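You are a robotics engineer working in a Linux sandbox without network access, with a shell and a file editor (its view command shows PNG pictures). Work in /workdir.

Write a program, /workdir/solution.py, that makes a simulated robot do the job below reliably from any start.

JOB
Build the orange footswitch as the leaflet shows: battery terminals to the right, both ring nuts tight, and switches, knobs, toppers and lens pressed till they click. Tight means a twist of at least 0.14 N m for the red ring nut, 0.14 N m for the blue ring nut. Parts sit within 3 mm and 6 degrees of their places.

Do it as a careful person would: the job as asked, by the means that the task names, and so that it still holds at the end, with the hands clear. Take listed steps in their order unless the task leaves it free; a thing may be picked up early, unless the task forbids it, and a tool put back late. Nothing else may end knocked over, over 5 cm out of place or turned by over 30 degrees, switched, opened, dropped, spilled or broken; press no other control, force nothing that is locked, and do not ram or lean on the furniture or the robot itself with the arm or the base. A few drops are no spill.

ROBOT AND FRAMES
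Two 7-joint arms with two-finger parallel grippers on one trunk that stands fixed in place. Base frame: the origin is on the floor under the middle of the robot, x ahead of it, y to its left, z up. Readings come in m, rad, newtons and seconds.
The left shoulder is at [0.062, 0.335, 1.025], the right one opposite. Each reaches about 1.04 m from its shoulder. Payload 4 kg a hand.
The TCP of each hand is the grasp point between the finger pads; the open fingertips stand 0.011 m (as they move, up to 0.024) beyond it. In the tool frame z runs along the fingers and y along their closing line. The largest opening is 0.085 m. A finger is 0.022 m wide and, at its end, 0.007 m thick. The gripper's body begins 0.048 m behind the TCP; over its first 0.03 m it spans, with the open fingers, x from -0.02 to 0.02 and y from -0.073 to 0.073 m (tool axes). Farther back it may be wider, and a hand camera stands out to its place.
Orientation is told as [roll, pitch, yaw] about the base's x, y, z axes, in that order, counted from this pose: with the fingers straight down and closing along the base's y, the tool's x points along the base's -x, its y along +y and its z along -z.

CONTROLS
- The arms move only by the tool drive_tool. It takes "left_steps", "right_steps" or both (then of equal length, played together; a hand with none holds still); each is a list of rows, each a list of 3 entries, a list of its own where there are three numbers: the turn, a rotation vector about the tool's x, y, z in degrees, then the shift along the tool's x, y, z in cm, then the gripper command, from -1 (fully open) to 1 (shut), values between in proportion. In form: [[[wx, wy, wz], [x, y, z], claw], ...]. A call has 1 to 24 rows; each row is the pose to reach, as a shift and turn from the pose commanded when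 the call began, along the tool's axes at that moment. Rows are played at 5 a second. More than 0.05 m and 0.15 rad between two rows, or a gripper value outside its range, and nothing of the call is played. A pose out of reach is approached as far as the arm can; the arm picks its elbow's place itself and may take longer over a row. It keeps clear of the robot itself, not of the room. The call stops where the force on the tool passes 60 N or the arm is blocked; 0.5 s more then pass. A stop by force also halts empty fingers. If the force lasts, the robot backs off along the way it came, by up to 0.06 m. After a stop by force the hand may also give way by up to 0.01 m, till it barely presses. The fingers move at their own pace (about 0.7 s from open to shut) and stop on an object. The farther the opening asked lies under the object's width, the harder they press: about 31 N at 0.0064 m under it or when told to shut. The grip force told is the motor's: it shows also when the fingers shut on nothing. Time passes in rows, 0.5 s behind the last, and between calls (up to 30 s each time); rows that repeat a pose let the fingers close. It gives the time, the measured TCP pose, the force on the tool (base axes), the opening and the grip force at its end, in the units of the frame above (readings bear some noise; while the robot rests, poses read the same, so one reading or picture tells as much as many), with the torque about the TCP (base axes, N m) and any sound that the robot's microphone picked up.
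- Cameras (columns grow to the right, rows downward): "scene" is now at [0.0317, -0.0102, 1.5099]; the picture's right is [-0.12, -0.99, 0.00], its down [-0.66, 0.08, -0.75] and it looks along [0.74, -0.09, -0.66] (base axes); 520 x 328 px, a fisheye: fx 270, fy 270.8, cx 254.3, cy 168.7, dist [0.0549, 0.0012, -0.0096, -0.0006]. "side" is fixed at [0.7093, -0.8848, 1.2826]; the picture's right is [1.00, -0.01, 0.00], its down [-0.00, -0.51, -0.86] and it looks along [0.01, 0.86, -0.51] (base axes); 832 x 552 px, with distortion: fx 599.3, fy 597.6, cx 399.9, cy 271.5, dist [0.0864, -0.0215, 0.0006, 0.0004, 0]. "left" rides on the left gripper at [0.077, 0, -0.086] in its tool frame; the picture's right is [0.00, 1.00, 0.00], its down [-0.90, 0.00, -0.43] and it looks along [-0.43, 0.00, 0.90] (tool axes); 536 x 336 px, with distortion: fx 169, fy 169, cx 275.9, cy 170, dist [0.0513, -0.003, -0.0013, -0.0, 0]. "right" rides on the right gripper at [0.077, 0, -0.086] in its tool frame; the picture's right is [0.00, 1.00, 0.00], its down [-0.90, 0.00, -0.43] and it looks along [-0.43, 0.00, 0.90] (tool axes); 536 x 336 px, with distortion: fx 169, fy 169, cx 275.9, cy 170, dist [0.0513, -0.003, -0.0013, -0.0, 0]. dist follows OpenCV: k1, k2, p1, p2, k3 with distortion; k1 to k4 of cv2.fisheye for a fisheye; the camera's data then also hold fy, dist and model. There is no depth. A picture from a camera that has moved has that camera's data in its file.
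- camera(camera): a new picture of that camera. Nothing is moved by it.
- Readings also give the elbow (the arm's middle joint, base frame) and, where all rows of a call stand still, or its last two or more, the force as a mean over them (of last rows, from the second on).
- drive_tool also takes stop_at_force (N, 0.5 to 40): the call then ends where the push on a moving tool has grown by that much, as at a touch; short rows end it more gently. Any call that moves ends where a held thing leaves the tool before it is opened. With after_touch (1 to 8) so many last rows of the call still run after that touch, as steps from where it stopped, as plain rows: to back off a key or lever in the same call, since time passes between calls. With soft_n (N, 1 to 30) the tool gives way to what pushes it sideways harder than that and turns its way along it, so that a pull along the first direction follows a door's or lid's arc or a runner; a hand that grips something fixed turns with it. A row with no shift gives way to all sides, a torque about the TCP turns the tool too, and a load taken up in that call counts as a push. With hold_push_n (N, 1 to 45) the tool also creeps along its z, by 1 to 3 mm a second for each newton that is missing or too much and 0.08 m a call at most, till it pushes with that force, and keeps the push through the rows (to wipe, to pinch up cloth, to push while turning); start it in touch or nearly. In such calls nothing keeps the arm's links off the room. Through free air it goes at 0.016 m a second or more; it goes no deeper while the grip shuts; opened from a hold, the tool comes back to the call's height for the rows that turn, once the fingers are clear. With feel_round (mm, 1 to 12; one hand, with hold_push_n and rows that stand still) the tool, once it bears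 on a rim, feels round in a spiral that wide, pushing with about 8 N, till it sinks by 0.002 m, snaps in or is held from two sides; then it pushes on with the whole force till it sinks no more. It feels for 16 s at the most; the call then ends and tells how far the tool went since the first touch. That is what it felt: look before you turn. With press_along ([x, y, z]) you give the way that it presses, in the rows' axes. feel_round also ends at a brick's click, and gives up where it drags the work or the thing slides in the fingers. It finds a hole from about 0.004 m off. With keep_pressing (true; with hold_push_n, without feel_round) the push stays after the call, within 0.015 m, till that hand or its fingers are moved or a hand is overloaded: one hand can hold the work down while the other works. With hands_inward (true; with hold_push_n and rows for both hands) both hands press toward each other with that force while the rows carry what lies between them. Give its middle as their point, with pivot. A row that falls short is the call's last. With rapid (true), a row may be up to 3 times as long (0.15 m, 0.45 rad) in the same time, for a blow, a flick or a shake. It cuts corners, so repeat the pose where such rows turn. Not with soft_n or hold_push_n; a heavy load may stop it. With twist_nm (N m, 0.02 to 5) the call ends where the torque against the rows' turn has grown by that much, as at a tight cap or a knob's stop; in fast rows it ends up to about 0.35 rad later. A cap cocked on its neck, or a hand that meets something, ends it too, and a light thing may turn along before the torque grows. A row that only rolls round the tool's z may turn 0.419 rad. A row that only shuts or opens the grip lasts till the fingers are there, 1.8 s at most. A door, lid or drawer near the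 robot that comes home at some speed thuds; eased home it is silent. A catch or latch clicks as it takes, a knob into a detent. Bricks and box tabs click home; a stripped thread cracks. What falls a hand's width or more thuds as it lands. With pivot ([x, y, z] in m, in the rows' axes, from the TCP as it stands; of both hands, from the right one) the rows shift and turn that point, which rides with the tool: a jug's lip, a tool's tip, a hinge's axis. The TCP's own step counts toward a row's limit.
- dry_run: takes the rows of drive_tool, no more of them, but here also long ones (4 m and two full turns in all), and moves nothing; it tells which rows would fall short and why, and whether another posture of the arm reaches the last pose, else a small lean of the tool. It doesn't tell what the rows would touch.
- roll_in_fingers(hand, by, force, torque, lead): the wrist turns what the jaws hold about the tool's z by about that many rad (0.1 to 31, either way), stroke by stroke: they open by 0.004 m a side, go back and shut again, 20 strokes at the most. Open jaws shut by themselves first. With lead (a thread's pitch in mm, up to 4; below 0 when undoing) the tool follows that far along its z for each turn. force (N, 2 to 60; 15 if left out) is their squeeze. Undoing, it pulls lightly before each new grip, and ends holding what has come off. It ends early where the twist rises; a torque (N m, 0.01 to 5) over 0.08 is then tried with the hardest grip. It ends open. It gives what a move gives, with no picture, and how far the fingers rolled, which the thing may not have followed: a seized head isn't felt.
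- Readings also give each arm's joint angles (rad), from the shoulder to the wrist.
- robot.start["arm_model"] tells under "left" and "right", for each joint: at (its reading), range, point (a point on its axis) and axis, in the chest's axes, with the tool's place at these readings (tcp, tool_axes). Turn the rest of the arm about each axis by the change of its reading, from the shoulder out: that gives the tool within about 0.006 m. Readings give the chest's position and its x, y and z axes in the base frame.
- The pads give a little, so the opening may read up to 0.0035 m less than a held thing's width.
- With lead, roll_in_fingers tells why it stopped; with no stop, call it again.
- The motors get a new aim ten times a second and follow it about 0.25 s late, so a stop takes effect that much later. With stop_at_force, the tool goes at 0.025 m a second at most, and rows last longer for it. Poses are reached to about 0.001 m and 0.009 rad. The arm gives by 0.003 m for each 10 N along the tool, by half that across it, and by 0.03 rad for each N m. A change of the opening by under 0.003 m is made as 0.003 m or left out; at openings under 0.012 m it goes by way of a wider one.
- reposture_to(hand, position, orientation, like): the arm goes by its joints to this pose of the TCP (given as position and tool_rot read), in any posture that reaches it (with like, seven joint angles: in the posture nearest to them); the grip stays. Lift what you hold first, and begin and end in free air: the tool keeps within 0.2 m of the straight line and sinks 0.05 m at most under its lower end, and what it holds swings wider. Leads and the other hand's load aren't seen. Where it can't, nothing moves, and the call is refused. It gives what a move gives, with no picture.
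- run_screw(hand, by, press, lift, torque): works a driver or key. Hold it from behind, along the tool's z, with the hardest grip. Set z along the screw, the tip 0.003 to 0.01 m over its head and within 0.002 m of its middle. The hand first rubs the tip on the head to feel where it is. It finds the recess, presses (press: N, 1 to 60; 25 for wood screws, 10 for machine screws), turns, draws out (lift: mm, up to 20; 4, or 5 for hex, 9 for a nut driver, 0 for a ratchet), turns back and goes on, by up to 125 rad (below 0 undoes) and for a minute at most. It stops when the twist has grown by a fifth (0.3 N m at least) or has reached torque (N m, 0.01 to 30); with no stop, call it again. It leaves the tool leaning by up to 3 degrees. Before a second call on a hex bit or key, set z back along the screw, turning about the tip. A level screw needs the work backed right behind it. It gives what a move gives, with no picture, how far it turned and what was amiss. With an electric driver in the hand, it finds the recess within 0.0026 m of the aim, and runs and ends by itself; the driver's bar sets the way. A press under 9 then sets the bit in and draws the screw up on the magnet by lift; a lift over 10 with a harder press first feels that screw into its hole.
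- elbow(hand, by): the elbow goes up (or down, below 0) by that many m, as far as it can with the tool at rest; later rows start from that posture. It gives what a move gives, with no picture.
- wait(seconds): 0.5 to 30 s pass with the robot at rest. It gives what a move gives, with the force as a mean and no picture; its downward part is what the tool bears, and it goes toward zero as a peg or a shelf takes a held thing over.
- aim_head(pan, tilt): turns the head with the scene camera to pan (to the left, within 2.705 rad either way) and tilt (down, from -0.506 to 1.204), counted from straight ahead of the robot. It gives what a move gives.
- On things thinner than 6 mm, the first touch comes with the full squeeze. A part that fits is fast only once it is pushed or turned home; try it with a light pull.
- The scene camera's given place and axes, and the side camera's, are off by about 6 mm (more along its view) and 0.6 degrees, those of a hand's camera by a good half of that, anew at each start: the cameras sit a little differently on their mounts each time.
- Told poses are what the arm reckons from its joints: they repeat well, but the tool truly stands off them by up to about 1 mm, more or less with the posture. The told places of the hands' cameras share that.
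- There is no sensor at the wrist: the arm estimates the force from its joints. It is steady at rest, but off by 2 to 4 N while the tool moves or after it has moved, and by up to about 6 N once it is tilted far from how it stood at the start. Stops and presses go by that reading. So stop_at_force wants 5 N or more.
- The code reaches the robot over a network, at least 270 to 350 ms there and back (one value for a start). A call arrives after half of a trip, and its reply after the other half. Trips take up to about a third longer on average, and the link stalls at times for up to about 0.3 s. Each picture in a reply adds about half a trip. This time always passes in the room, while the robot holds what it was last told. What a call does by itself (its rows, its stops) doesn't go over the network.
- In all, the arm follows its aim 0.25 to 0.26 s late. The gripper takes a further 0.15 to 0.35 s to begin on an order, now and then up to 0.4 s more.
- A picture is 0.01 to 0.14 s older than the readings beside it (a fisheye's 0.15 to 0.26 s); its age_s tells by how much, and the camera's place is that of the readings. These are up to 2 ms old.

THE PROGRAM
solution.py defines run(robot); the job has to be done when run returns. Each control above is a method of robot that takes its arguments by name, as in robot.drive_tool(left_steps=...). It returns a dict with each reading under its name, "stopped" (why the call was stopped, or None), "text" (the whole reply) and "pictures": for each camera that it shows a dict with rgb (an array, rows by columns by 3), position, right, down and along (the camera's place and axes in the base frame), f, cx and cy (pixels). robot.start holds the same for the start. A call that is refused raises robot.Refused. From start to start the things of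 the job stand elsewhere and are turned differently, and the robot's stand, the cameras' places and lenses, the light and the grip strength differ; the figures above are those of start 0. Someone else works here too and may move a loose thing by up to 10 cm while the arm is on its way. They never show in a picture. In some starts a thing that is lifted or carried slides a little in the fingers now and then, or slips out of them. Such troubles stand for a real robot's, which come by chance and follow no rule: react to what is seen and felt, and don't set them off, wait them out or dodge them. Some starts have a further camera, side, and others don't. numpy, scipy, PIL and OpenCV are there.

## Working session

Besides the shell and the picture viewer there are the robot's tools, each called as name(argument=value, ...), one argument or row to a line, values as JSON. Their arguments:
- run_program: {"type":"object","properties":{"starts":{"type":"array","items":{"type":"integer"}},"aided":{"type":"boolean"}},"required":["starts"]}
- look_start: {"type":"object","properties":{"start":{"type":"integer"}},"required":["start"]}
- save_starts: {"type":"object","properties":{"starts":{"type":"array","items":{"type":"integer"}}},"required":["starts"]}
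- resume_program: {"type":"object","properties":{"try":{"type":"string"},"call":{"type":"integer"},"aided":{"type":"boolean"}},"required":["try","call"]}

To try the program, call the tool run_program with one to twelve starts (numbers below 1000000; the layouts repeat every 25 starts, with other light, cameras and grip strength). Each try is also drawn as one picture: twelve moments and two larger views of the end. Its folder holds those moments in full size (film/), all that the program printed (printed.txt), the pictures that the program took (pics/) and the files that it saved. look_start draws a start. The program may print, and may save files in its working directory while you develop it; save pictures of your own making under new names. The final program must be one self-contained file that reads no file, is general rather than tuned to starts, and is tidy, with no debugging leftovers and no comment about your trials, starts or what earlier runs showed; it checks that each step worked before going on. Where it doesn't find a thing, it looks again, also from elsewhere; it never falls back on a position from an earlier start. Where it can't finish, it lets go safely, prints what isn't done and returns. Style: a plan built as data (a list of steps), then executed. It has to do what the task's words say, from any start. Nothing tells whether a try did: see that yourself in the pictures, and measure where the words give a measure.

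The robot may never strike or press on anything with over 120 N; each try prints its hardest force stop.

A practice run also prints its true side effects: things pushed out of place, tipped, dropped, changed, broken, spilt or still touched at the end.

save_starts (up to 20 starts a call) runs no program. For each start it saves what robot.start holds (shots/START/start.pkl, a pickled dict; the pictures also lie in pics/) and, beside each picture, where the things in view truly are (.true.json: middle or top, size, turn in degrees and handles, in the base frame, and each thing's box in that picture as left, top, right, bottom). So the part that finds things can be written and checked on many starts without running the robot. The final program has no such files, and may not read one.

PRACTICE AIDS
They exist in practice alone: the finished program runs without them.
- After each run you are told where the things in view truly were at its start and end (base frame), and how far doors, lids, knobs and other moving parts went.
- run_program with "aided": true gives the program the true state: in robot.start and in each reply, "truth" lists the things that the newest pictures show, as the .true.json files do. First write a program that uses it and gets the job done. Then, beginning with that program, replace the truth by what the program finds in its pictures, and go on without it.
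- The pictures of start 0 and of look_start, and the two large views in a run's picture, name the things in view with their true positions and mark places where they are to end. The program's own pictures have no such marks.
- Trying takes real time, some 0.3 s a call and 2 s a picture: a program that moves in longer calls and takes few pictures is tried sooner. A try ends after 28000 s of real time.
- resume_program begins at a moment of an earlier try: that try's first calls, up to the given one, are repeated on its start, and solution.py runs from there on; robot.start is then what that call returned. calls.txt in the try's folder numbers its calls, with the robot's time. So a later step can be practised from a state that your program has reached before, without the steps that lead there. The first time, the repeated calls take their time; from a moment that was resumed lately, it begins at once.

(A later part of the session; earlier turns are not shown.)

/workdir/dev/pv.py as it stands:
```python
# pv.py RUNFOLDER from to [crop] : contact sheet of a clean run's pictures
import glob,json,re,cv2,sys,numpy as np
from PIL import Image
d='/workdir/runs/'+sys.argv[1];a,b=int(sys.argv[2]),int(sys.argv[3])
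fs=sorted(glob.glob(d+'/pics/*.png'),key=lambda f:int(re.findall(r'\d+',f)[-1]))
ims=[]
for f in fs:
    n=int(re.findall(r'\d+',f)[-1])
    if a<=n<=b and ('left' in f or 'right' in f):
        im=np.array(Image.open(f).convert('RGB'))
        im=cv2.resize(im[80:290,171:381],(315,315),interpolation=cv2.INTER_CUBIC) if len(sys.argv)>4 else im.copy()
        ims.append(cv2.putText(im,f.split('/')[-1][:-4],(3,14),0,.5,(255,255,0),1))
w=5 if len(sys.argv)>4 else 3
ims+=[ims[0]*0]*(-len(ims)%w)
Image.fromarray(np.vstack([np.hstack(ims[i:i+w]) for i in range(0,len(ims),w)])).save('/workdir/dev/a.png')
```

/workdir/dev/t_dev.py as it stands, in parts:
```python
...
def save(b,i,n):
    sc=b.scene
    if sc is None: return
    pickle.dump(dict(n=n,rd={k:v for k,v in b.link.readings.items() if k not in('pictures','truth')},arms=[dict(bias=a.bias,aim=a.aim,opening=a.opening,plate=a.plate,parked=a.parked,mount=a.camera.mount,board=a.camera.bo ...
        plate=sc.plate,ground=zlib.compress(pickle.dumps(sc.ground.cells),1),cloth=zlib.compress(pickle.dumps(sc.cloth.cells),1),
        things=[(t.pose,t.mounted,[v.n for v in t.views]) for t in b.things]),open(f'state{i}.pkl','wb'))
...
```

View /workdir/dev/b.png

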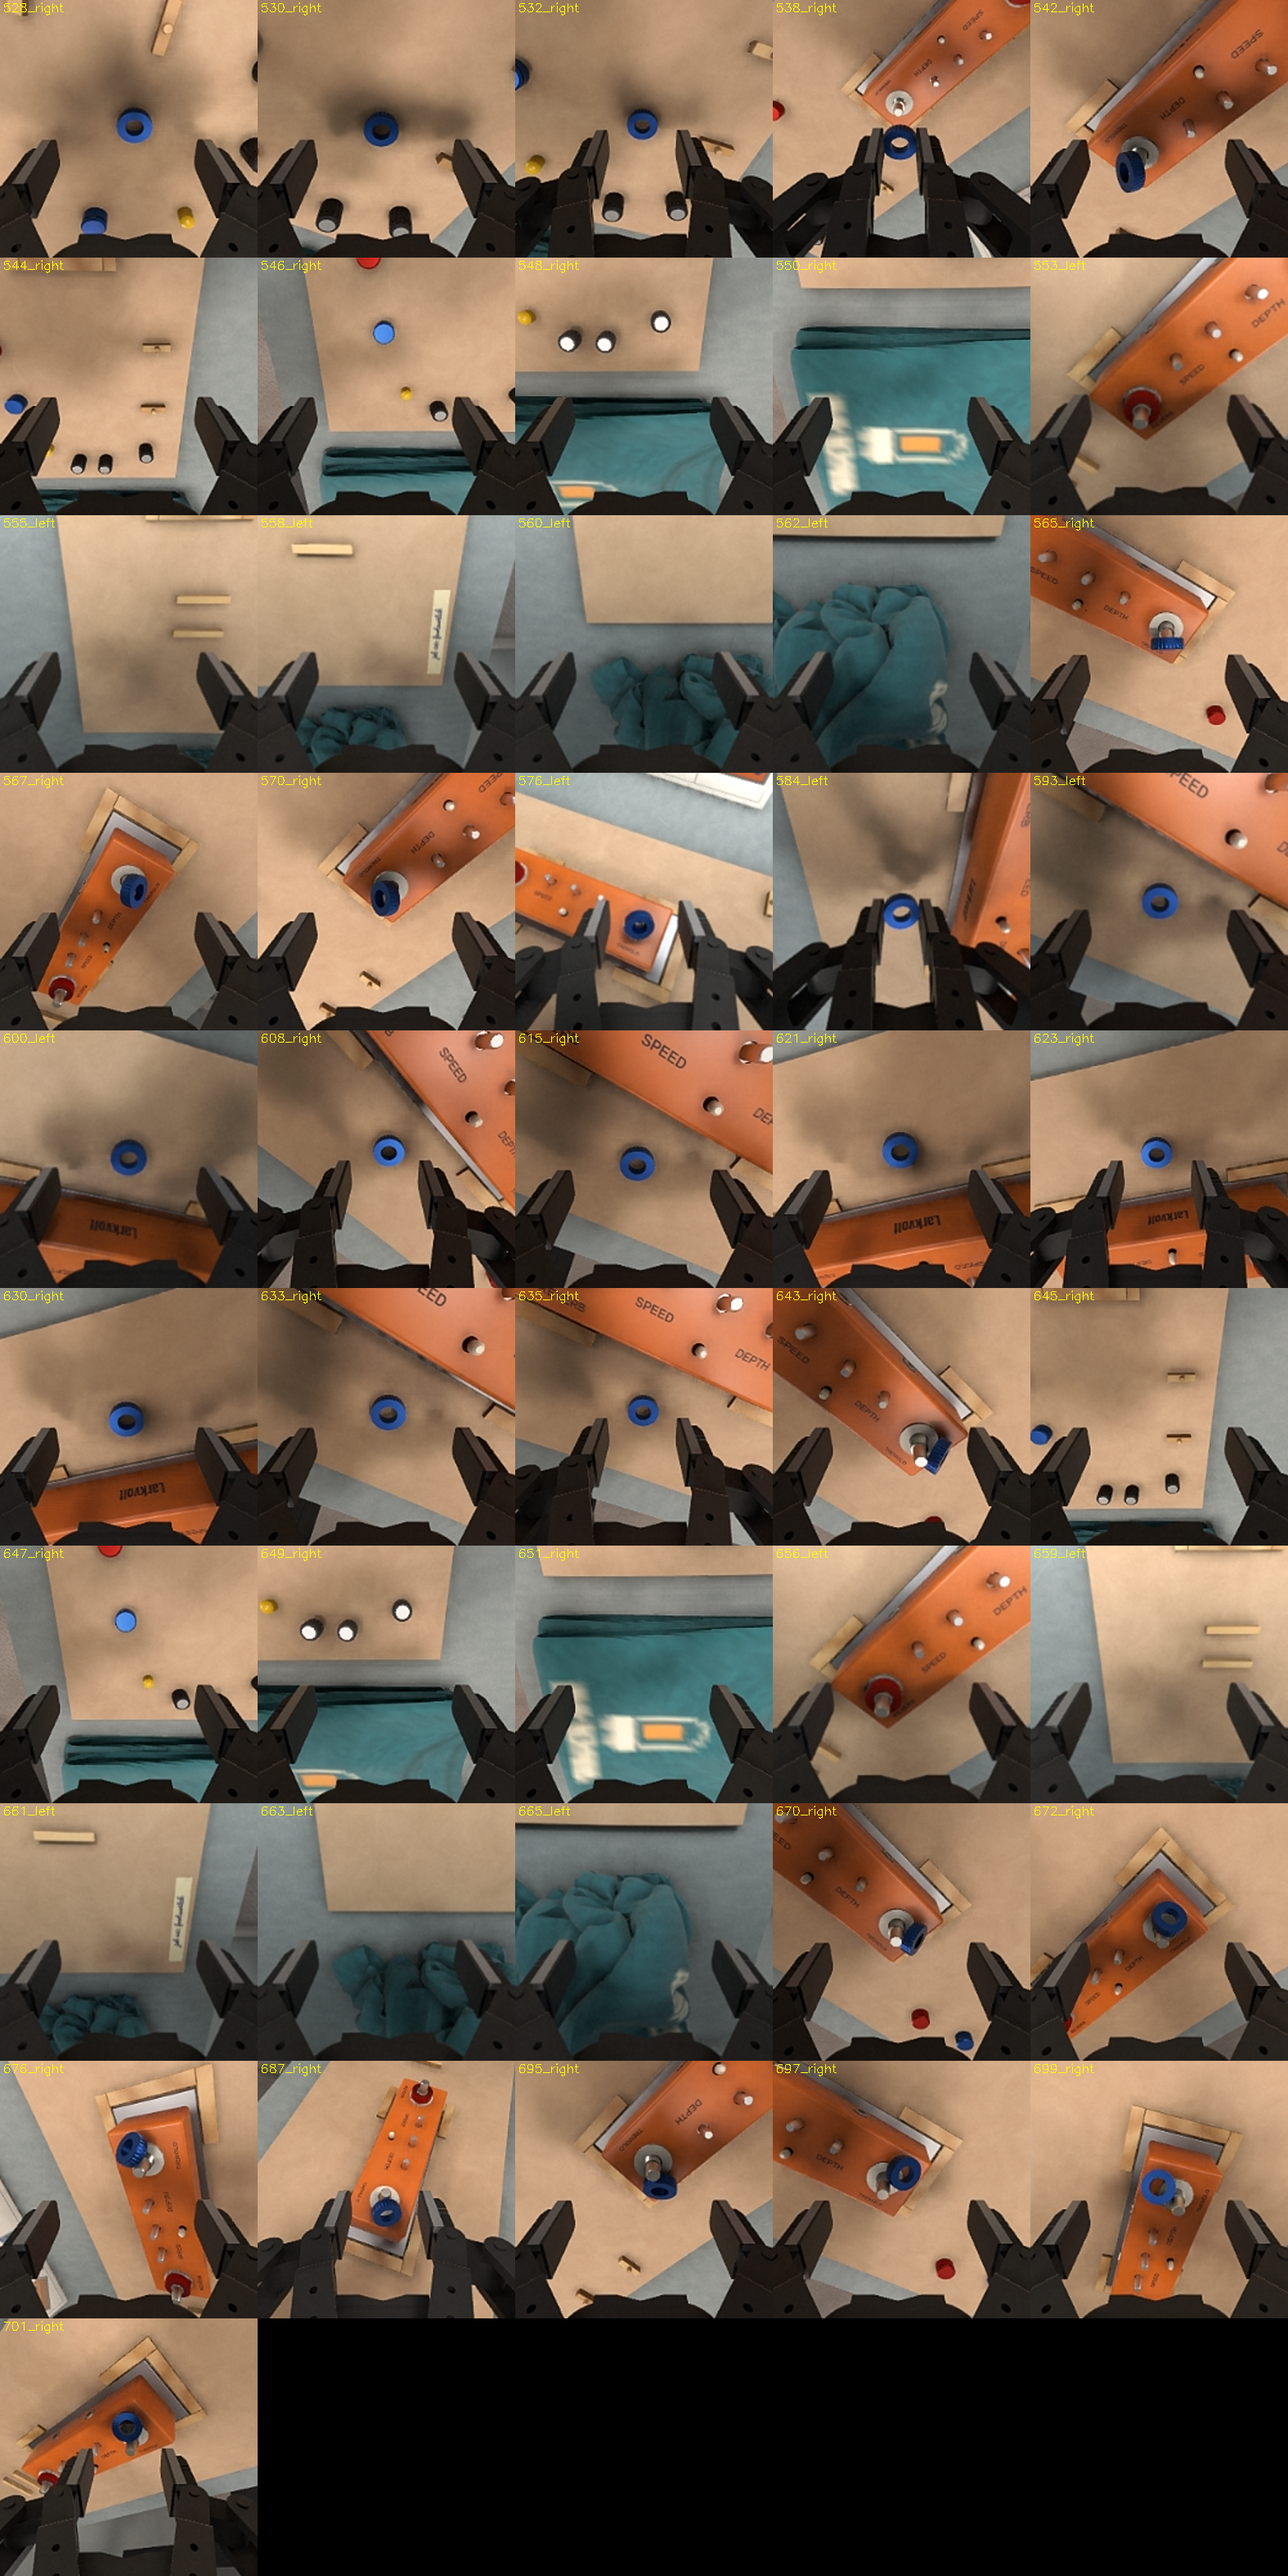

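View /workdir/dev/a.png

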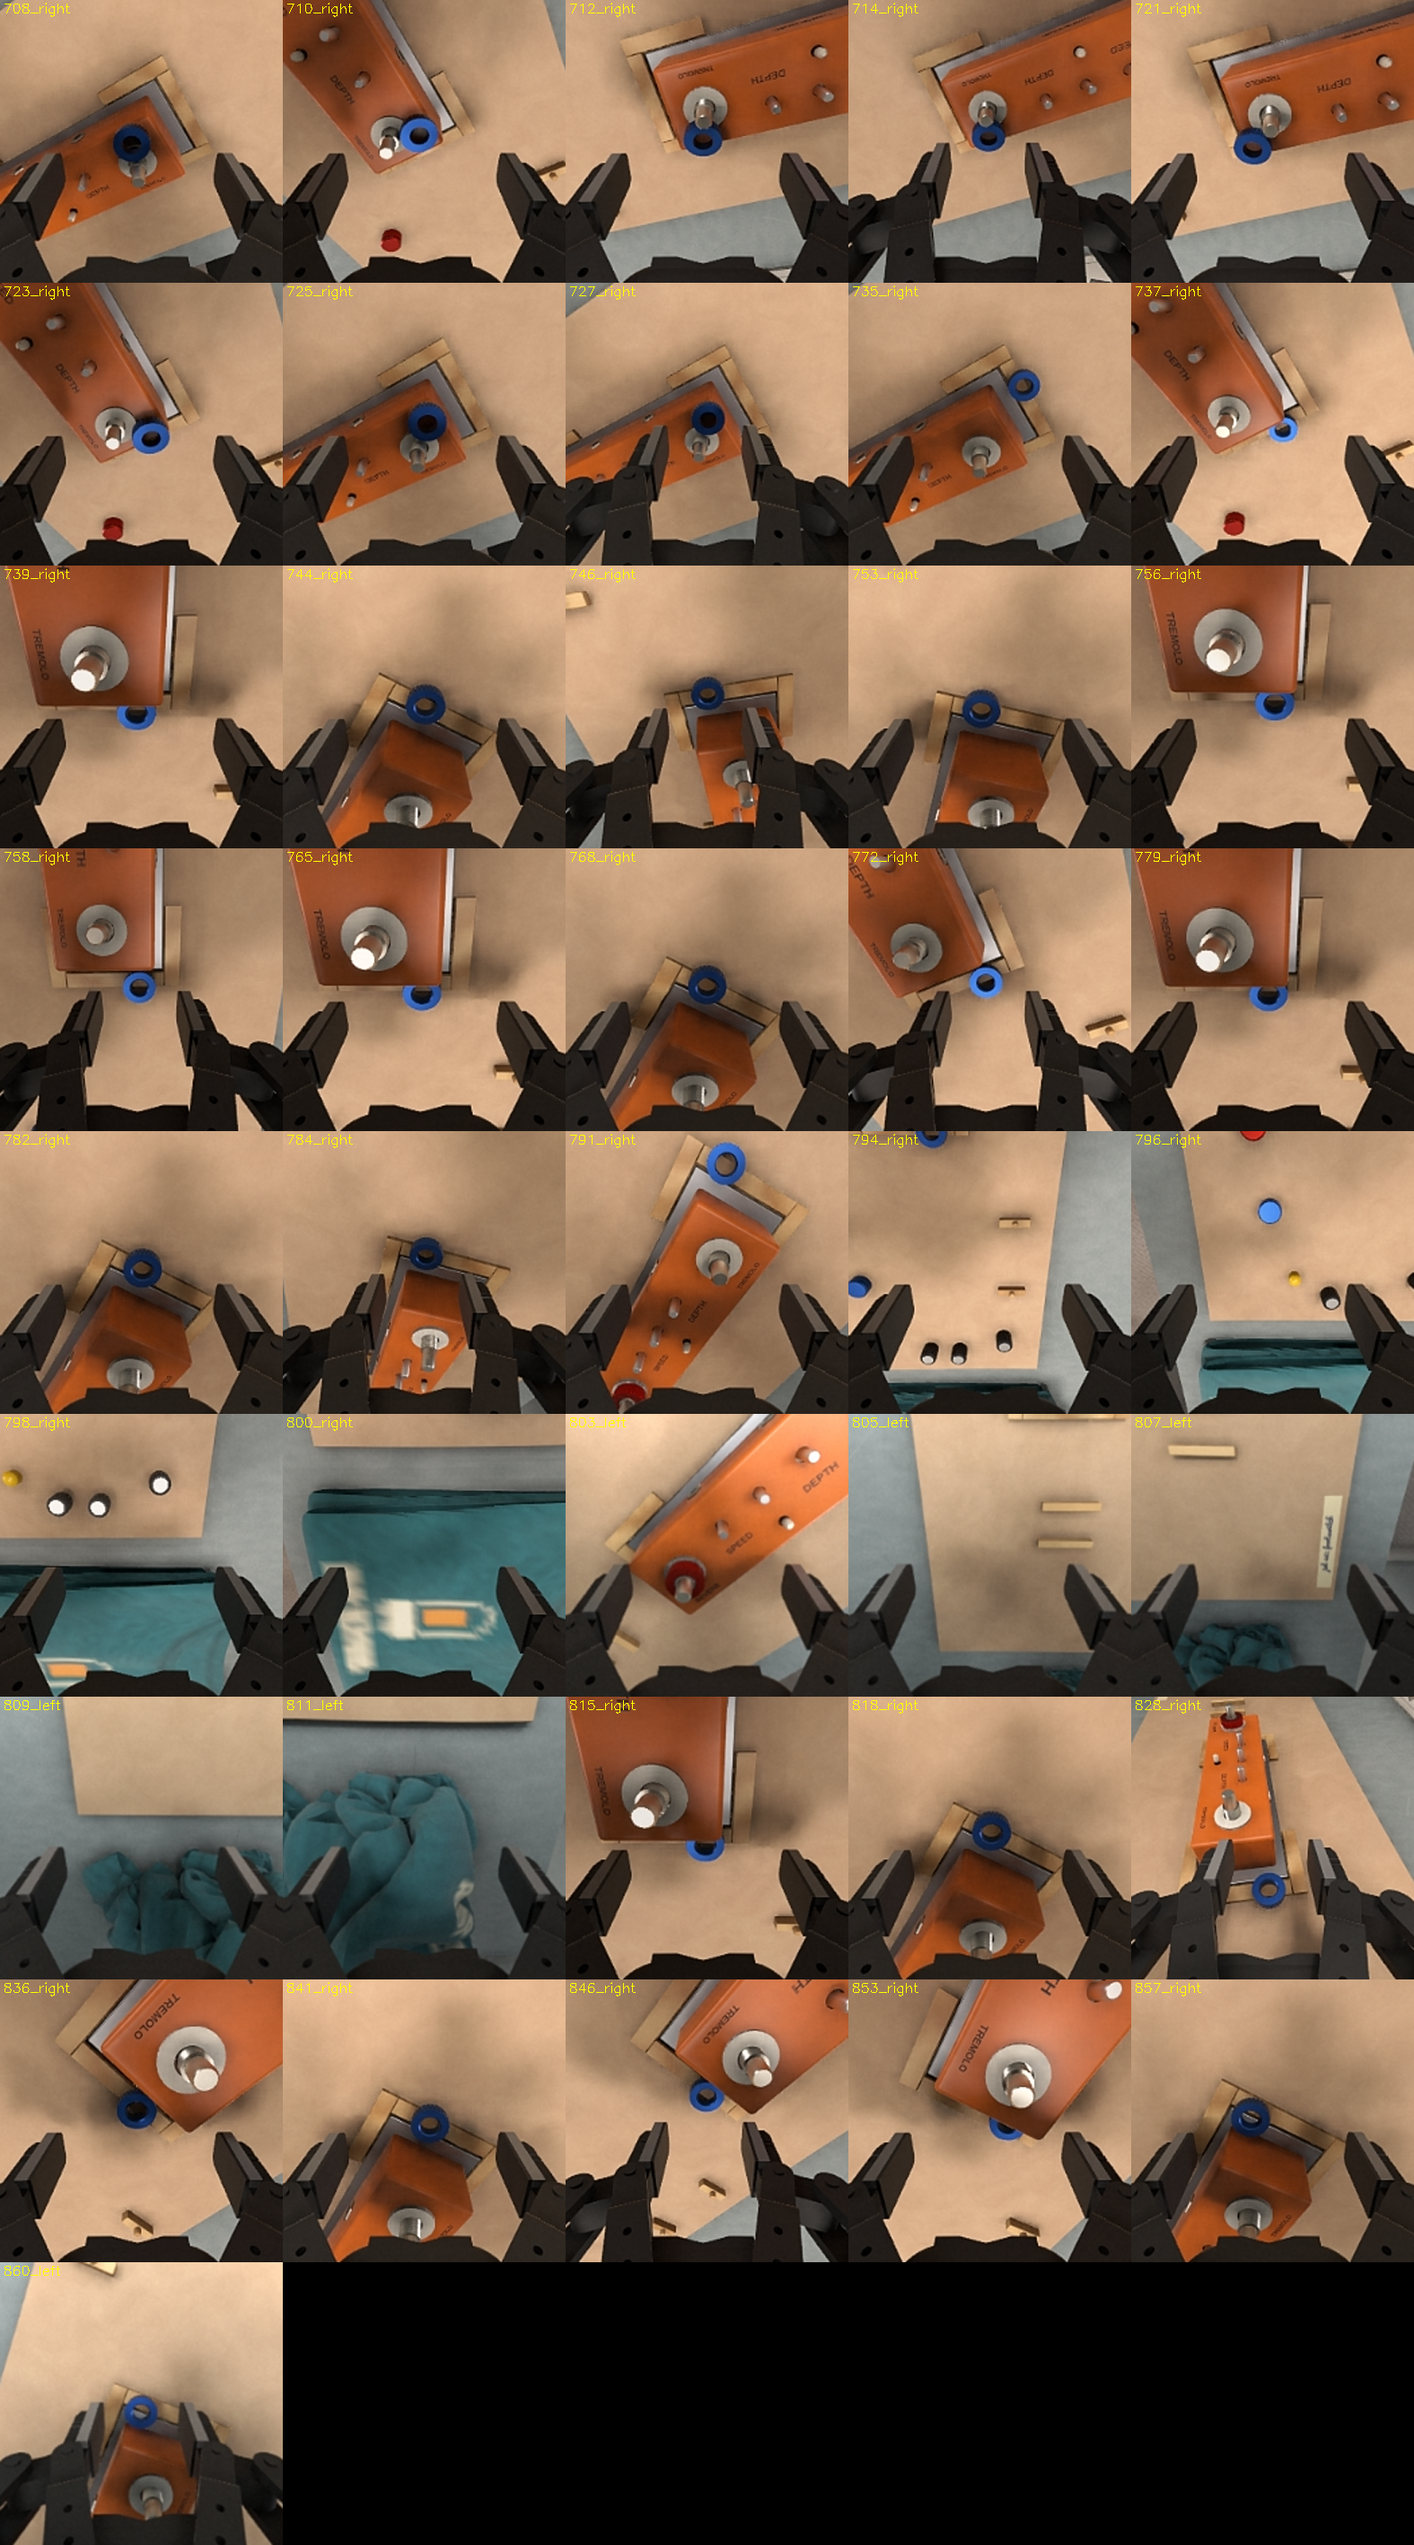

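```bash
cd /workdir/dev; python3 pv.py 042_start12003 866 1200 c; cat src/15_shapes.py; cat mk.sh; sed -n 545,590p ../runs/042_start12003/calls.txt
```

```text
# ------------------------------------------------------------------ the shapes of things (mm)

class Piece:
    """A convex piece of a thing. It has a colour, or is known by its fine detail ("busy"), or is neither."""

    def __init__(self, corners, colour=None, bore=0):
        self.corners, self.colour, self.bore = corners, colour, bore


class Kind:
    """A rigid shape, upright as it goes into the footswitch, with its origin `middle` over its foot.

    It looks the same after each of `spins` turns about its z. `rests` are the ways it can lie, each
    given by the direction in it that then points up. It counts as upright unless
    another rest scores better by `steady`. Some things are supplied on a `stand`.
    """

    def __init__(self, pieces, middle=0.0, spins=1, rests=(EZ,), steady=0.02, stand=()):
        self.middle, self.spins, self.steady = middle * MM, spins, steady
        self.rests = [unit(up) for up in rests]
        self.stand = [corners - self.middle * EZ for corners in stand]
        self.pieces = [Piece(p.corners - self.middle * EZ, p.colour, p.bore) for p in pieces]
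        self.colour = pieces[0].colour
        self.corners = np.vstack([p.corners for p in self.pieces])
        self.radius = np.linalg.norm(self.corners, axis=1).max()
        self.bores = [[barrel((p.bore, z / MM)) for z in (p.corners[:, 2].min(), p.corners[:, 2].max())]
                      if p.bore else [] for p in self.pieces]

    def skin(self):
        return np.vstack([skin(p.corners, max(2 * MM, self.radius / 25)) for p in self.pieces])

    def apart(self, P, Q):
        """The angle between two poses of the shape, leaving out the turns that make no difference."""
        M = P[:3, :3].T @ Q[:3, :3]
        spin = np.arctan2(M[1, 0] - M[0, 1], M[0, 0] + M[1, 1])
        return np.hypot(angle(M[:, 2], EZ), wrap(spin, 2 * np.pi / self.spins))

    def lowest(self, R):
        return (self.corners @ R[2]).min()


def leaning(degrees):
    return np.array([np.sin(degrees * DEG), 0, np.cos(degrees * DEG)])


def spot(diameter, z, at=(0, 0)):
    return barrel((diameter, z), (diameter, z + 0.05), at=at, sides=12)


def switch(colour):
    return Kind([Piece(box(20.5, 20.5, (0, 18.5)), colour), Piece(box(20.5, 20.5, (18.5, 20.5))),
                 Piece(barrel((11.5, 20.5), (11.5, 35), sides=12), "busy"),
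                 Piece(barrel((9, 35), (9, 50), sides=12), "busy")], 10.25, 4, (EZ, EX))


def nut(colour):
    return Kind([Piece(barrel((23.7, 0), (23.7, 8)), colour, bore=12)], 4, 24, (EZ, EX))


def topper(colour):
    return Kind([Piece(barrel((21.6, 8), (21.6, 10.5), (20, 11.5)), colour), Piece(barrel((20, 0), (20, 8)), colour),
                 Piece(spot(11, -0.05), "recess")], 6, 24, (EZ, -EZ, leaning(80)))


SHAFTS = [(-28, 8), (0, 8), (28, 8)]
BUSHINGS = {"red": (-68, 0), "blue": (68, 0)}
LED = (0, -14)

BATTERY = Kind([Piece(np.vstack([box((-24.3, 21.4), 26, (1, 15)), box((-23, 20.5), 23.5, (0, 16.4))]), "green"),
                Piece(box((9.3, 21.4), 25.6, (16.4, 16.45)), "cap"), Piece(box((9.3, 21.4), 23.5, (-0.05, 0)), "cap"),
                Piece(box((21.4, 24.5), 19, (5, 12)))], 8.5, 1, (EZ, EY, -EY, EX))
WIDE_TERMINAL = barrel((7, 22), at=(6.35, 0))[:, [2, 0, 1]]
CARD = Kind([Piece(box(86, 44, (0, 1.6)), "green"), Piece(barrel((5.5, 1.6), (5.5, 27), at=LED, sides=8))]
            + [Piece(barrel((16, 1.6), (16, 13), at=at, sides=12), "busy") for at in SHAFTS]
            + [Piece(barrel((6, 13), (6, 32), at=at, sides=8)) for at in SHAFTS], 0.8,
            stand=[box((x - 4, x + 4), 57, (-8, 0)) for x in (-20, 20)])
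COVER = Kind([Piece(np.vstack([box(185, 56.6, (0, 36)), box(182, 53.6, (38.2, 38.3)), box(179, 50.6, (38.9, 39))]),
                    "orange"),
              Piece(spot(6.5, 39, LED), "hole")]
             + [Piece(spot(7.5, 39, at), "hole") for at in SHAFTS]
             + [Piece(spot(13, 39, at), "hole") for at in BUSHINGS.values()], 19.5, 1, (EZ, EY, -EY, -EZ), 0.1)
LID = Kind(COVER.pieces[:1])
WASHER = Kind([Piece(barrel((27, 0), (27, 2)), "white", bore=13)], 1, 24, stand=[box(8, 32, (-8, 0))])
KNOB = Kind([Piece(barrel((19, 0), (19, 16), (17, 18)), "dark"), Piece(barrel((13.4, 18), (13.4, 18.05)), "cap")],
            9, 24, (EZ, -EZ, EX))
LENS = Kind([Piece(barrel((11.8, 0), (12.6, 9), (11, 11), (7, 12.4), (2, 13)), "yellow"),
             Piece(spot(6, -0.05), "recess")], 6.3, 24, (EZ, EX, leaning(117), leaning(155), -EZ))
PLATE = Kind([Piece(box((x - 14, x + 14), 28, (4, 21)), colour) for colour, (x, _) in BUSHINGS.items()])

# Fixed things around the plate, in its frame: x to the right, y away from the robot, z over the board.
TABLE_DROP, TABLE_FRONT, STAND_HEIGHT = 12 * MM, -209 * MM, 8 * MM
BOARD = box((-405, 400), (-148, 132), (-12, 0))
FIXTURES = ([box(206, 72, (0, 3))] + [piece.corners for piece in PLATE.pieces]
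            + [box(sorted((76 * side, 115 * side)), 96, (0, 9)) for side in (1, -1)]
            + [box(sorted((12 * side, 27 * side)), 33, (0, 13)) for side in (1, -1)]
            + [barrel((8, 0), (8, 31 if y < 0 else 24), at=(x, y), sides=8) for x in (-36, 36) for y in (-14.5, 14.5)])
#!/bin/bash
# mk.sh UPTO [folder step]
cd /workdir/dev; python3 build.py 89 t_dev.py
if [ -n "$2" ]; then echo "RESUME=('$2',$3)" >> ../solution.py; python3 -c "import pickle;print('call',pickle.load(open('/workdir/runs/$2/state$3.pkl','rb'))['n'])"; else echo "RESUME=None" >> ../solution.py; fi
echo "UPTO=$1" >> ../solution.py; python3 -m pyflakes ../solution.py 2>/dev/null | head; python3 -c "import ast;ast.parse(open('/workdir/solution.py').read())"
545 1326.5 s camera
546 1328.6 s elbow
547 1329.7 s drive_tool
548 1335.2 s drive_tool
549 1337.3 s drive_tool
550 1338.7 s elbow
551 1339.7 s drive_tool
552 1344.5 s drive_tool
553 1344.9 s camera
554 1346.6 s drive_tool
555 1348.1 s drive_tool
556 1349.6 s drive_tool
557 1351.4 s drive_tool
558 1352.8 s drive_tool
559 1356.4 s drive_tool
560 1356.8 s camera
561 1362.5 s drive_tool
562 1363.6 s drive_tool
563 1365.1 s elbow
564 1366.2 s drive_tool
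565 1366.6 s camera
566 1370.4 s drive_tool
567 1370.8 s camera
568 1372.5 s drive_tool
569 1374.0 s drive_tool
570 1375.8 s drive_tool
571 1377.2 s drive_tool
572 1378.7 s drive_tool
573 1381.8 s drive_tool
574 1382.2 s camera
575 1387.8 s drive_tool
576 1388.9 s drive_tool
577 1389.4 s camera
578 1393.0 s drive_tool
579 1393.4 s camera
580 1395.2 s drive_tool
581 1396.7 s drive_tool
582 1398.2 s drive_tool
583 1399.7 s drive_tool
584 1402.7 s drive_tool
585 1403.8 s drive_tool
586 1407.2 s drive_tool
587 1407.7 s camera
588 1411.2 s drive_tool
589 1411.7 s camera
590 1414.9 s drive_tool
```

View /workdir/dev/a.png

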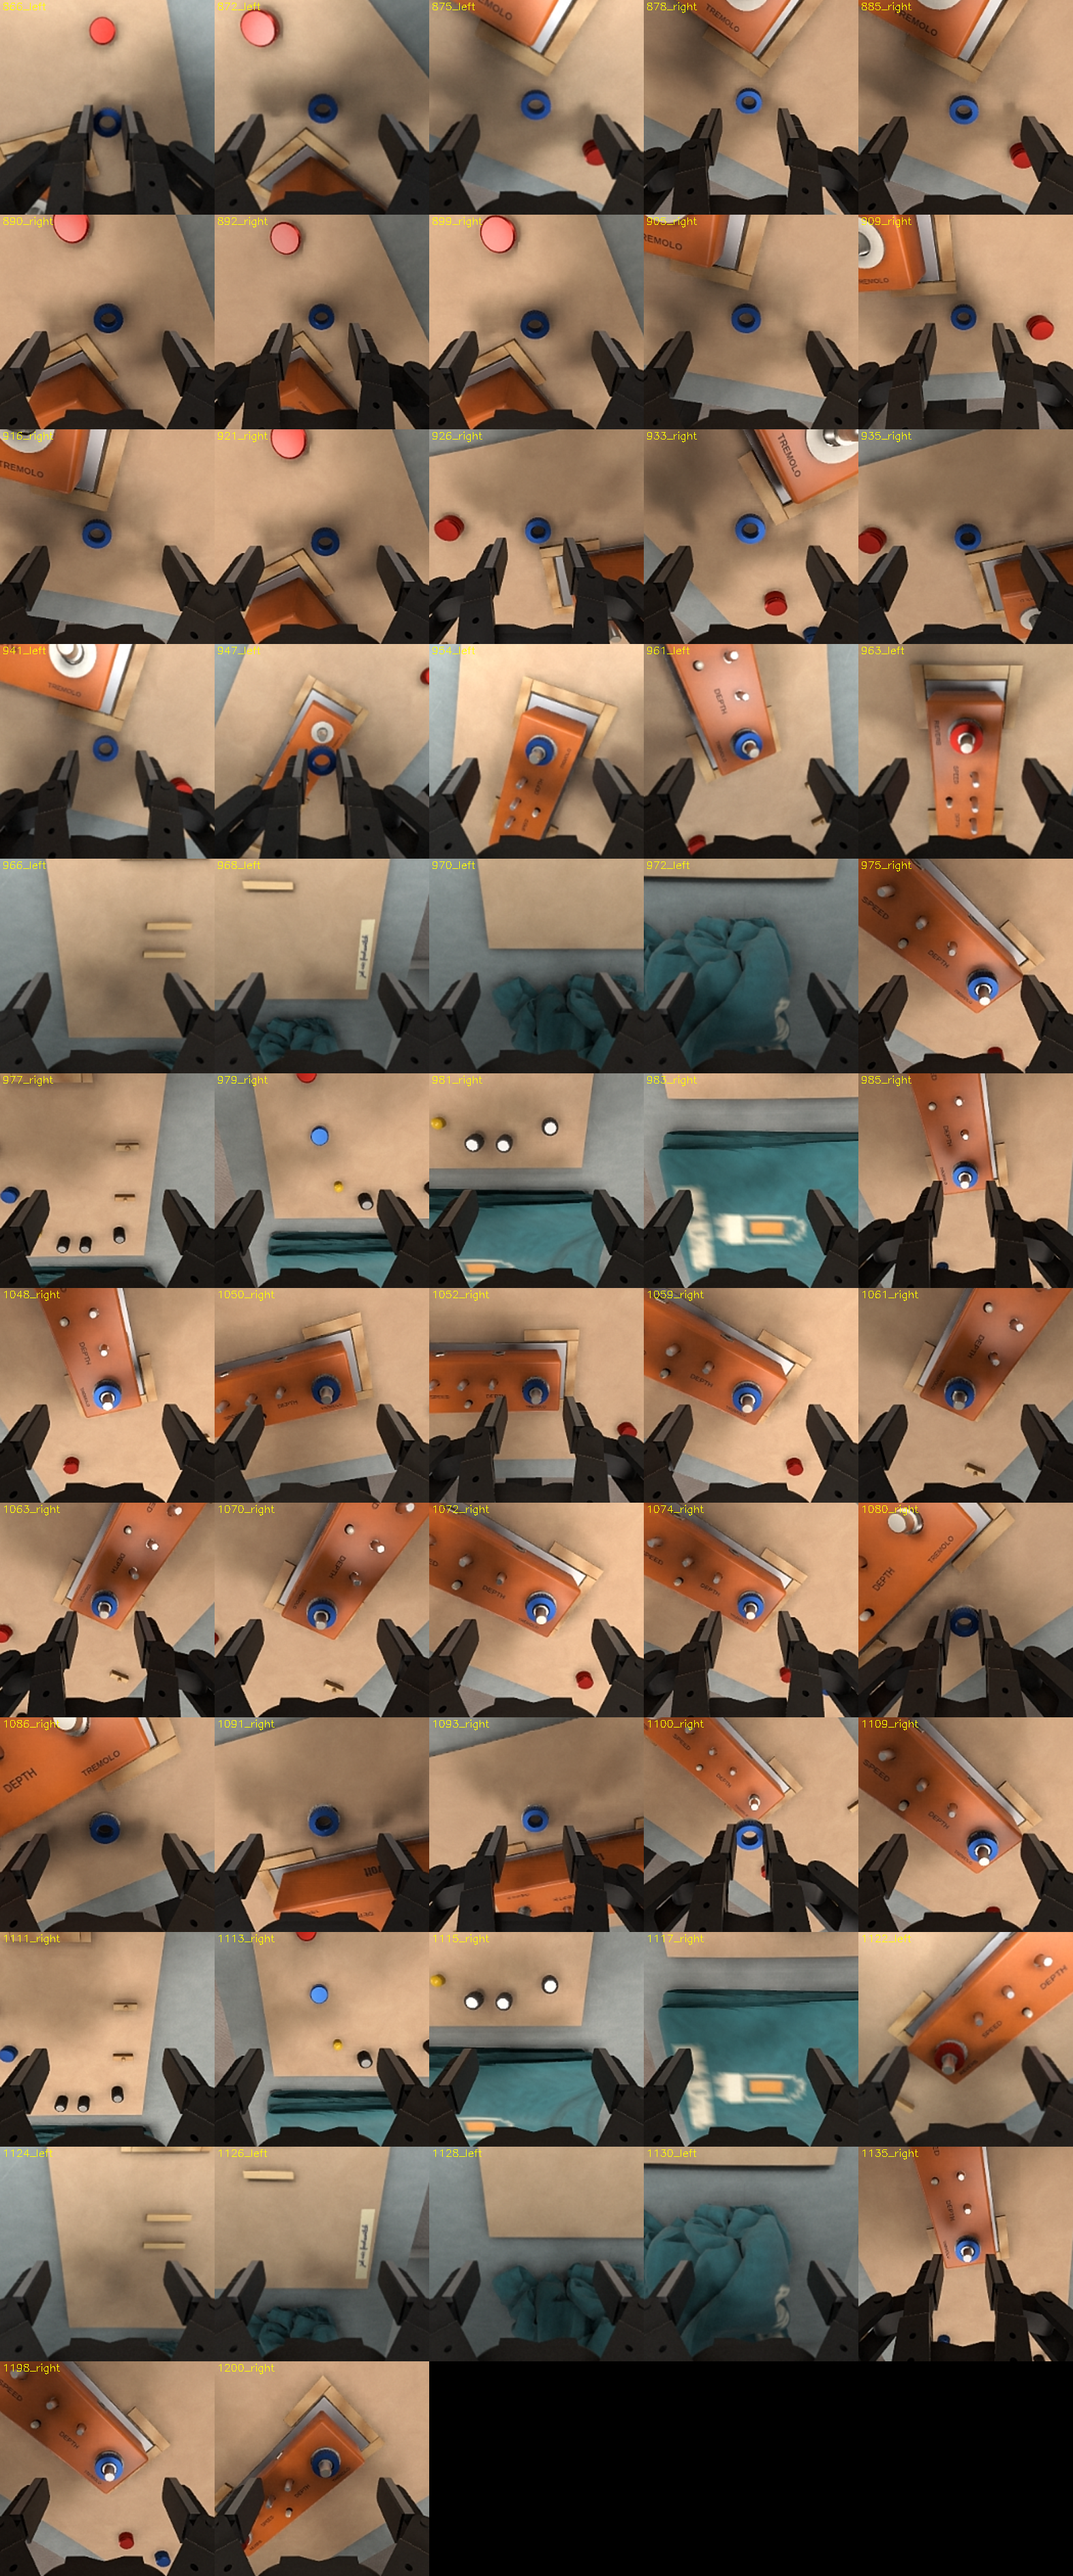

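```bash
cd /workdir/runs; grep -H "ring nut" */printed.txt | grep Setback | cut -c1-150 | awk -F: '{print $1": "$3}' | sort | uniq -c | head -60; echo; grep -h "^grip" */log.txt 2>/dev/null| awk '{print int($2)}' | sort -n | uniq -c | head -40; grep -h "wrong width" */log.txt */printed.txt | sort | uniq -c | sort -k4 -n | head -50
```

```text
      1 023_start113/printed.txt:  the fingers met something at the blue ring nut
      1 029_start9015/printed.txt:  the red ring nut slipped in the fingers
      2 042_start12003/printed.txt:  the blue ring nut couldn't be got into a good grip
      1 042_start12003/printed.txt:  the blue ring nut didn't run down its thread
      2 042_start12003/printed.txt:  the blue ring nut doesn't sit right
      3 042_start12003/printed.txt:  the blue ring nut slipped in the fingers

     87 12
      4 13
      2 17
    107 18
      4 19
     94 20
    170 21
     48 22
     31 23
     26 24
     27 25
     96 26
      2 27
     10 33
      1 34
     23 43
     38 44
      2 47
     33 48
      3 49
      1 50
      4 57
     51 58
      1 59
      2 60
      2 61
      3 63
      2 64
      2 66
     20 wrong width 0.0
      1 wrong width 3.8
      1 wrong width 8.8
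      1 wrong width 15.9
      1 wrong width 24.2
      1 wrong width 25.7
      1 wrong width 60.4
      4 wrong width 60.5
      1 wrong width 60.9
      1 wrong width 61.1
      2 wrong width 61.5
      2 wrong width 62.4
      3 wrong width 62.7
      2 wrong width 63.2
      1 wrong width 64.4
      2 wrong width 64.6
      2 wrong width 64.8
      2 wrong width 66.0
      1 wrong width 66.4
      1 wrong width 66.9
      1 wrong width 67.2
```

```bash
cd /workdir/dev; python3 - <<'E'
import cv2,numpy as np
from PIL import Image
d='/workdir/runs/042_start12003/pics/'
items=[('528_right',(134,126)),('530_right',(124,129)),('593_left',(129,129)),('600_left',(129,127)),('615_right',(122,134)),('621_right',(127,121)),('633_right',(130,124)),('875_left',(128,126)),('885_right',(130,132)),('933_right',(128,120)),('565_right',(136,125)),('542_right',(100,170)),('643_right',(160,160)),('954_left',(133,128)),('961_left',(124,124))]
ims=[]
for n,(x,y) in items:
    im=np.array(Image.open(d+n+'.png').convert('RGB'))
    cx,cy=int(171+x/257.6*210),int(80+y/257.6*210)
    c=cv2.resize(im[cy-26:cy+26,cx-26:cx+26],(300,300),interpolation=cv2.INTER_CUBIC)
    c=(255*(c/255.)**0.7).astype(np.uint8)
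    ims.append(cv2.putText(c,n,(3,14),0,.5,(255,255,0),1))
Image.fromarray(np.vstack([np.hstack(ims[i:i+5]) for i in range(0,15,5)])).save('a.png')
E
cat src/30_arm.py
```

```text
# ------------------------------------------------------------------ the arms

FINGERS_DOWN = np.diag([-1.0, 1.0, -1.0])
UPPER_ARM, FOREARM, WRIST_TO_TCP = 0.4208, 0.3144, 0.3095
WORK_REACH, TRAVEL_REACH = 0.728, 0.733
# The room to the left of the plate: how far off the wall is, and the nearest corner of the shelf on it.
WALL, SHELF = 0.74, np.array([0.22, 0.51, 1.33])
# The joint angles of either arm, roughly, with its elbow up, its fingers down and no joint near its end.
EASY_POSTURE = [0, 0.7, 0, 1.2, 0, 1.2, 0]
# The push that makes a part click (N).
PUSH = 37
# The ring nuts: their thread's pitch and length, and the twist they get (N m), safely over the 0.14 asked for.
PITCH, THREAD, TWIST = 1 * MM, 6.5 * MM, 0.25


def tool_axes(yaw):
    """Axes of a tool with its fingers down; at a yaw of zero its camera is on the robot's side."""
    return turn(yaw * EZ) @ FINGERS_DOWN


def approach(T):
    """The way out for open fingers: upward, but along the pads."""
    return unit(EZ - T[2, 1] * T[:3, 1])


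def between(start, goal, step, turns=0):
    """Tool poses on the straight way from start to goal, with so many full turns added to its roll."""
    lean, shift = swing(start[:3, 2], goal[:3, 2]), goal[:3, 3] - start[:3, 3]
    roll = heading((turn(lean) @ start[:3, :3]).T @ goal[:3, 0]) + 2 * np.pi * turns
    count = int(np.ceil(max(np.linalg.norm(shift) / step, np.hypot(np.linalg.norm(lean), roll) / 0.14, 1)))
    return [pose(start[:3, 3] + f * shift, turn(f * lean) @ start[:3, :3] @ turn(f * roll * EZ))
            for f in np.arange(1, count + 1) / count]


class Setback(Exception):
    """Something didn't go as planned; the step may be tried again."""


class Link:
    """The robot, its latest readings, and whether the last telling sound was that of a part clicking home."""

    def __init__(self, robot):
        self.robot, self.readings, self.clicked = robot, dict(robot.start), False

    def call(self, control, **arguments):
        try:
            reply = getattr(self.robot, control)(**arguments)
        except self.robot.Refused as refusal:
            raise Setback(f"a call was refused: {refusal}") from refusal
        self.readings.update(reply)
        for sound in re.findall("click|snap|pop", " ".join(re.findall("heard:.*", reply["text"]))):
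            self.clicked = sound != "pop"
        return reply


class Load:
    """A thing in the fingers: its pose in the tool frame, its width when it sits square between the pads,
    and the tool's pose where it was taken. `sag` is the room that it gets in case it swings down in the grip."""

    def __init__(self, thing, held, width, origin):
        self.thing, self.held, self.width, self.origin = thing, held, width, origin
        self.sag = 0.5 * max(thing.kind.radius - 0.02, 0)


class Arm:
    """One arm. Its poses are those that its camera's data imply, which the readings miss by `bias`.

    `aim` is the pose last commanded, and `plate` is where this arm sees the plate.
    """

    def __init__(self, link, hand):
        self.link, self.hand, self.side = link, hand, 1 if hand == "left" else -1
        self.camera, self.plate = Camera(), pose([0.7, 0, BENCH_HEIGHT])
        self.shoulder = np.array(link.readings["chest position"]) + [0.060, 0.330 * self.side, 0]
        self.bias = np.zeros(3)
        self.aim, self.opening, self.load, self.parked = self.tool, self.width, None, False

    def read(self, name):
        return self.link.readings[f"{self.hand}_{name}"]

    @property
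    def tool(self):
        R = Rotation.from_euler("xyz", self.read("tool_rot")).as_matrix() @ FINGERS_DOWN
        return pose(self.read("position") + self.bias, R)

    @property
    def width(self):
        return float(self.read("width"))

    @property
    def roll(self):
        """The last joint's angle, growing with the tool's yaw."""
        return -self.side * self.read("joint angles")[6]

    def posture(self, T):
        """For tool poses T and a raised elbow: the elbow, the wrist, and the last joint's angle."""
        wrist = T[..., :3, 3] - WRIST_TO_TCP * T[..., :3, 2]
        far = np.linalg.norm(wrist - self.shoulder, axis=-1, keepdims=True)
        out = (wrist - self.shoulder) / far
        cos = np.clip((UPPER_ARM ** 2 + far ** 2 - FOREARM ** 2) / (2 * UPPER_ARM * far), -1, 1)
        elbow = self.shoulder + UPPER_ARM * (cos * out + np.sqrt(1 - cos ** 2) * unit(EZ - out * out[..., 2:]))
        forearm = wrist - elbow
        return elbow, wrist, np.arctan2((forearm * T[..., :3, 1]).sum(-1), (forearm * T[..., :3, 0]).sum(-1))

    def reaches(self, T, reach=WORK_REACH):
        """Whether the arm can work at these poses, clear of its limits, the room and the other arm."""
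        elbow, wrist, roll = self.posture(T)
        far, forearm, z = np.linalg.norm(wrist - self.shoulder, axis=-1), unit(wrist - elbow), T[..., :3, 2]
        straight = (forearm * z).sum(-1)
        folded = (unit(np.cross(np.cross(elbow - self.shoulder, forearm), forearm)) * z).sum(-1)
        to_shelf = np.linalg.norm(np.maximum((elbow - SHELF - self.plate[1, 3] * EY) * [1, -1, -1], 0), axis=-1)
        aside = wrist[..., 1] - self.plate[1, 3]
        return ((far < reach) & (far > 0.42) & (straight < 0.92) & (straight > -0.3) & (folded > -0.1)
                & (abs(roll) < 2.65) & (to_shelf > 0.13) & (aside < WALL - 0.13) & (self.side * aside > -0.2))

    def within_reach(self, T, reach=TRAVEL_REACH):
        """T, drawn toward the shoulder as far as needed."""
        span = T[:3, 3] - WRIST_TO_TCP * T[:3, 2] - self.shoulder
        level = np.hypot(*span[:2])
        excess = level - np.sqrt(max(reach ** 2 - span[2] ** 2, 0.04))
        return shifted(T, -max(excess, 0) / level * span * [1, 1, 0])

    def route(self, start, goal, step):
        """Poses from the present posture to the goal, rolling the way round that the last joint allows."""
        path = between(start, goal, step)
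        joint = np.unwrap(self.posture(np.array([start] + path))[2])
        end = joint[-1] + 2 * np.pi * np.round((self.roll - joint[0]) / (2 * np.pi))
        if abs(end) < np.pi or abs(joint[-1] - joint[0]) < 0.3:
            return path
        return between(start, goal, step, np.sign(end))

    def play(self, path, opening=None, late=0, **options):
        """Plays the poses as rows, with a new opening `late` rows on. Returns why the arm stopped early, or None."""
        for done in range(0, len(path), 22):
            rows, back = [], inv(self.aim)
            for n, T in enumerate(path[done:done + 22], done):
                if opening is not None and n >= late:
                    self.opening = opening
                step, claw = back @ T, float(np.clip(1 - 2 * self.opening / 0.0853, -1, 1))
                rows.append([(turn_of(step[:3, :3]) / DEG).tolist(), (100 * step[:3, 3]).tolist(), claw])
            reply = self.link.call("drive_tool", **{f"{self.hand}_steps": rows}, **options)
            stopped = reply["stopped"] or "".join(re.findall("out of reach.*", reply["text"]))
            self.aim = self.on_line(self.aim, T) if "row's line" in stopped else self.tool if stopped else T
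            if self.load and (self.width < self.load.width - 4 * MM or "left the tool" in stopped):
                raise Setback(f"the {self.load.thing.name} slipped in the fingers")
            if stopped:
                return stopped
        return None

    def on_line(self, start, goal):
        """The pose on the straight way from start to goal that the tool has got to."""
        way = unit(goal[:3, 3] - start[:3, 3])
        return shifted(start, way * (way @ (self.tool - start)[:3, 3]))

    def move(self, path, opening=None, settle=0, late=0):
        """Moves through free air, and learns from where the tool ends how it follows its aim."""
        before, path = self.aim, [self.within_reach(T) for T in path]
        stopped = self.play(path + [path[-1]] * settle, opening, late)
        if stopped:
            raise Setback(f"the {self.hand} arm was stopped: {stopped}")
        miss = np.r_[self.tool[:3, 3] - self.aim[:3, 3], turn_of(self.tool[:3, :3] @ self.aim[:3, :3].T)]
        turned = np.linalg.norm(turn_of(before[:3, :3] @ self.aim[:3, :3].T)) > 2 * DEG
        trust = [0.4 if np.linalg.norm(miss[:3]) < 1.5 * MM else 0.9] * 3
        trust += [0.9 if np.linalg.norm(miss[3:]) > 0.014 else 0.3 * turned] * 3
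        self.aim = nudged(self.aim, miss * trust)

    def sweep(self, path, opening, late):
        """A long move. Turning a leaning tool makes the elbow wander, so it is brought back up on the way."""
        done, wander = 0, 0.0
        self.raise_elbow()
        for n, (a, b) in enumerate(zip(path, path[1:-1]), 1):
            wander += np.linalg.norm(turn_of(a[:3, :3].T @ b[:3, :3])) * np.hypot(*b[:2, 2])
            if wander > 0.5:
                self.move(path[done:n + 1], opening, late=late - done)
                self.raise_elbow()
                done, wander = n, 0.0
        self.move(path[done:], opening, settle=2, late=late - done)
        self.raise_elbow()

    def go(self, goal, opening=None, settle=0, step=0.045):
        self.move(self.route(self.aim, goal, step), opening, settle)

    def rise(self, distance):
        """Goes up slowly, along the pads, and gives up if something holds the hand back."""
        goal = self.within_reach(shifted(self.aim, distance * approach(self.aim)))
        if self.play(between(self.aim, goal, 5 * MM), stop_at_force=20):
            raise Setback(f"the {self.hand} hand is held back")

    def touch(self, goal, force, beyond=0.0, step=2.5 * MM):
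        """Moves to the goal, and `beyond` under it, till it pushes with this force. Ends without a push,
        and returns how far the tool stays over the goal. An early stop counts only if it happens again."""
        for _ in range(2):
            stopped = self.play(between(self.aim, shifted(goal, -beyond * EZ), step), stop_at_force=force)
            if not stopped or self.tool[2, 3] - goal[2, 3] < 4 * MM:
                break
        if not stopped and self.tool[2, 3] - self.aim[2, 3] > 2 * MM:
            self.play([shifted(self.aim, (self.tool[2, 3] - self.aim[2, 3] - MM) * EZ)] * 2)
        return self.tool[2, 3] - goal[2, 3]

    def push(self):
        self.touch(self.aim, PUSH, 0.016, 1.5 * MM)

    def feel_round(self, force):
        """Pushes down while feeling round for a way in."""
        self.play([self.aim] * 8, hold_push_n=force, feel_round=3, press_along=(-self.aim[2, :3]).tolist())

    def turn_nut(self, by):
        """Rolls a nut along its thread, till it is tight at most. Returns whether the twist got that high."""
        reply = self.link.call("roll_in_fingers", hand=self.hand, by=by, force=15, torque=TWIST,
                               lead=float(np.sign(by)) * PITCH / MM)
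        self.aim = self.tool
        return "torque asked for" in (reply["stopped"] or "")

    def grip(self, opening):
        self.play([self.aim], opening)
        return self.width

    def raise_elbow(self):
        """Brings the elbow back up where it has wandered sideways."""
        if np.linalg.norm(self.posture(self.tool)[0] - self.read("elbow")) > 0.05:
            goal = self.aim
            self.link.call("elbow", hand=self.hand, by=0.2)
            self.aim = self.tool
            self.go(goal)

    def unrolled(self, by):
        """The aim, rolled toward the middle of the last joint's range."""
        return self.aim @ spun(by * np.sign(self.roll))

    def unwind(self):
        """Goes by the joints into an easy posture high over the bench, if the shoulder or the wrist is
        turned over or a joint has run against its end."""
        joints, home = np.array(self.read("joint angles")), [0.6, self.side * 0.27, 1.0]
        if abs(joints).max() > 3.03 or min(joints[1], joints[5]) < 0:
            print("unwind", self.read("joint angles"))  #DBG
            high = shifted(self.unrolled(0.6), max(home[2] - self.aim[2, 3], 0) * EZ)
            self.play(between(self.aim, self.within_reach(high), 0.03))
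            self.link.call("reposture_to", hand=self.hand, position=home, orientation=[0, 0, np.pi], like=EASY_POSTURE)
            self.aim = self.tool

    def look(self):
        view = View(self.link.call("camera", camera=self.hand)["pictures"][self.hand], self.camera, self.width)
        miss = view.tool[:3, 3] - self.tool[:3, 3]
        self.bias = self.bias + 0.7 * miss
        self.aim = shifted(self.aim, 0.7 * miss)
        return view

    def camera_over(self, point, yaw, height):
        """The tool pose that has the camera this high over the point."""
        R = tool_axes(yaw)
        return self.within_reach(pose(point + height * EZ - R @ MOUNT[:3, 3], R), WORK_REACH)
```

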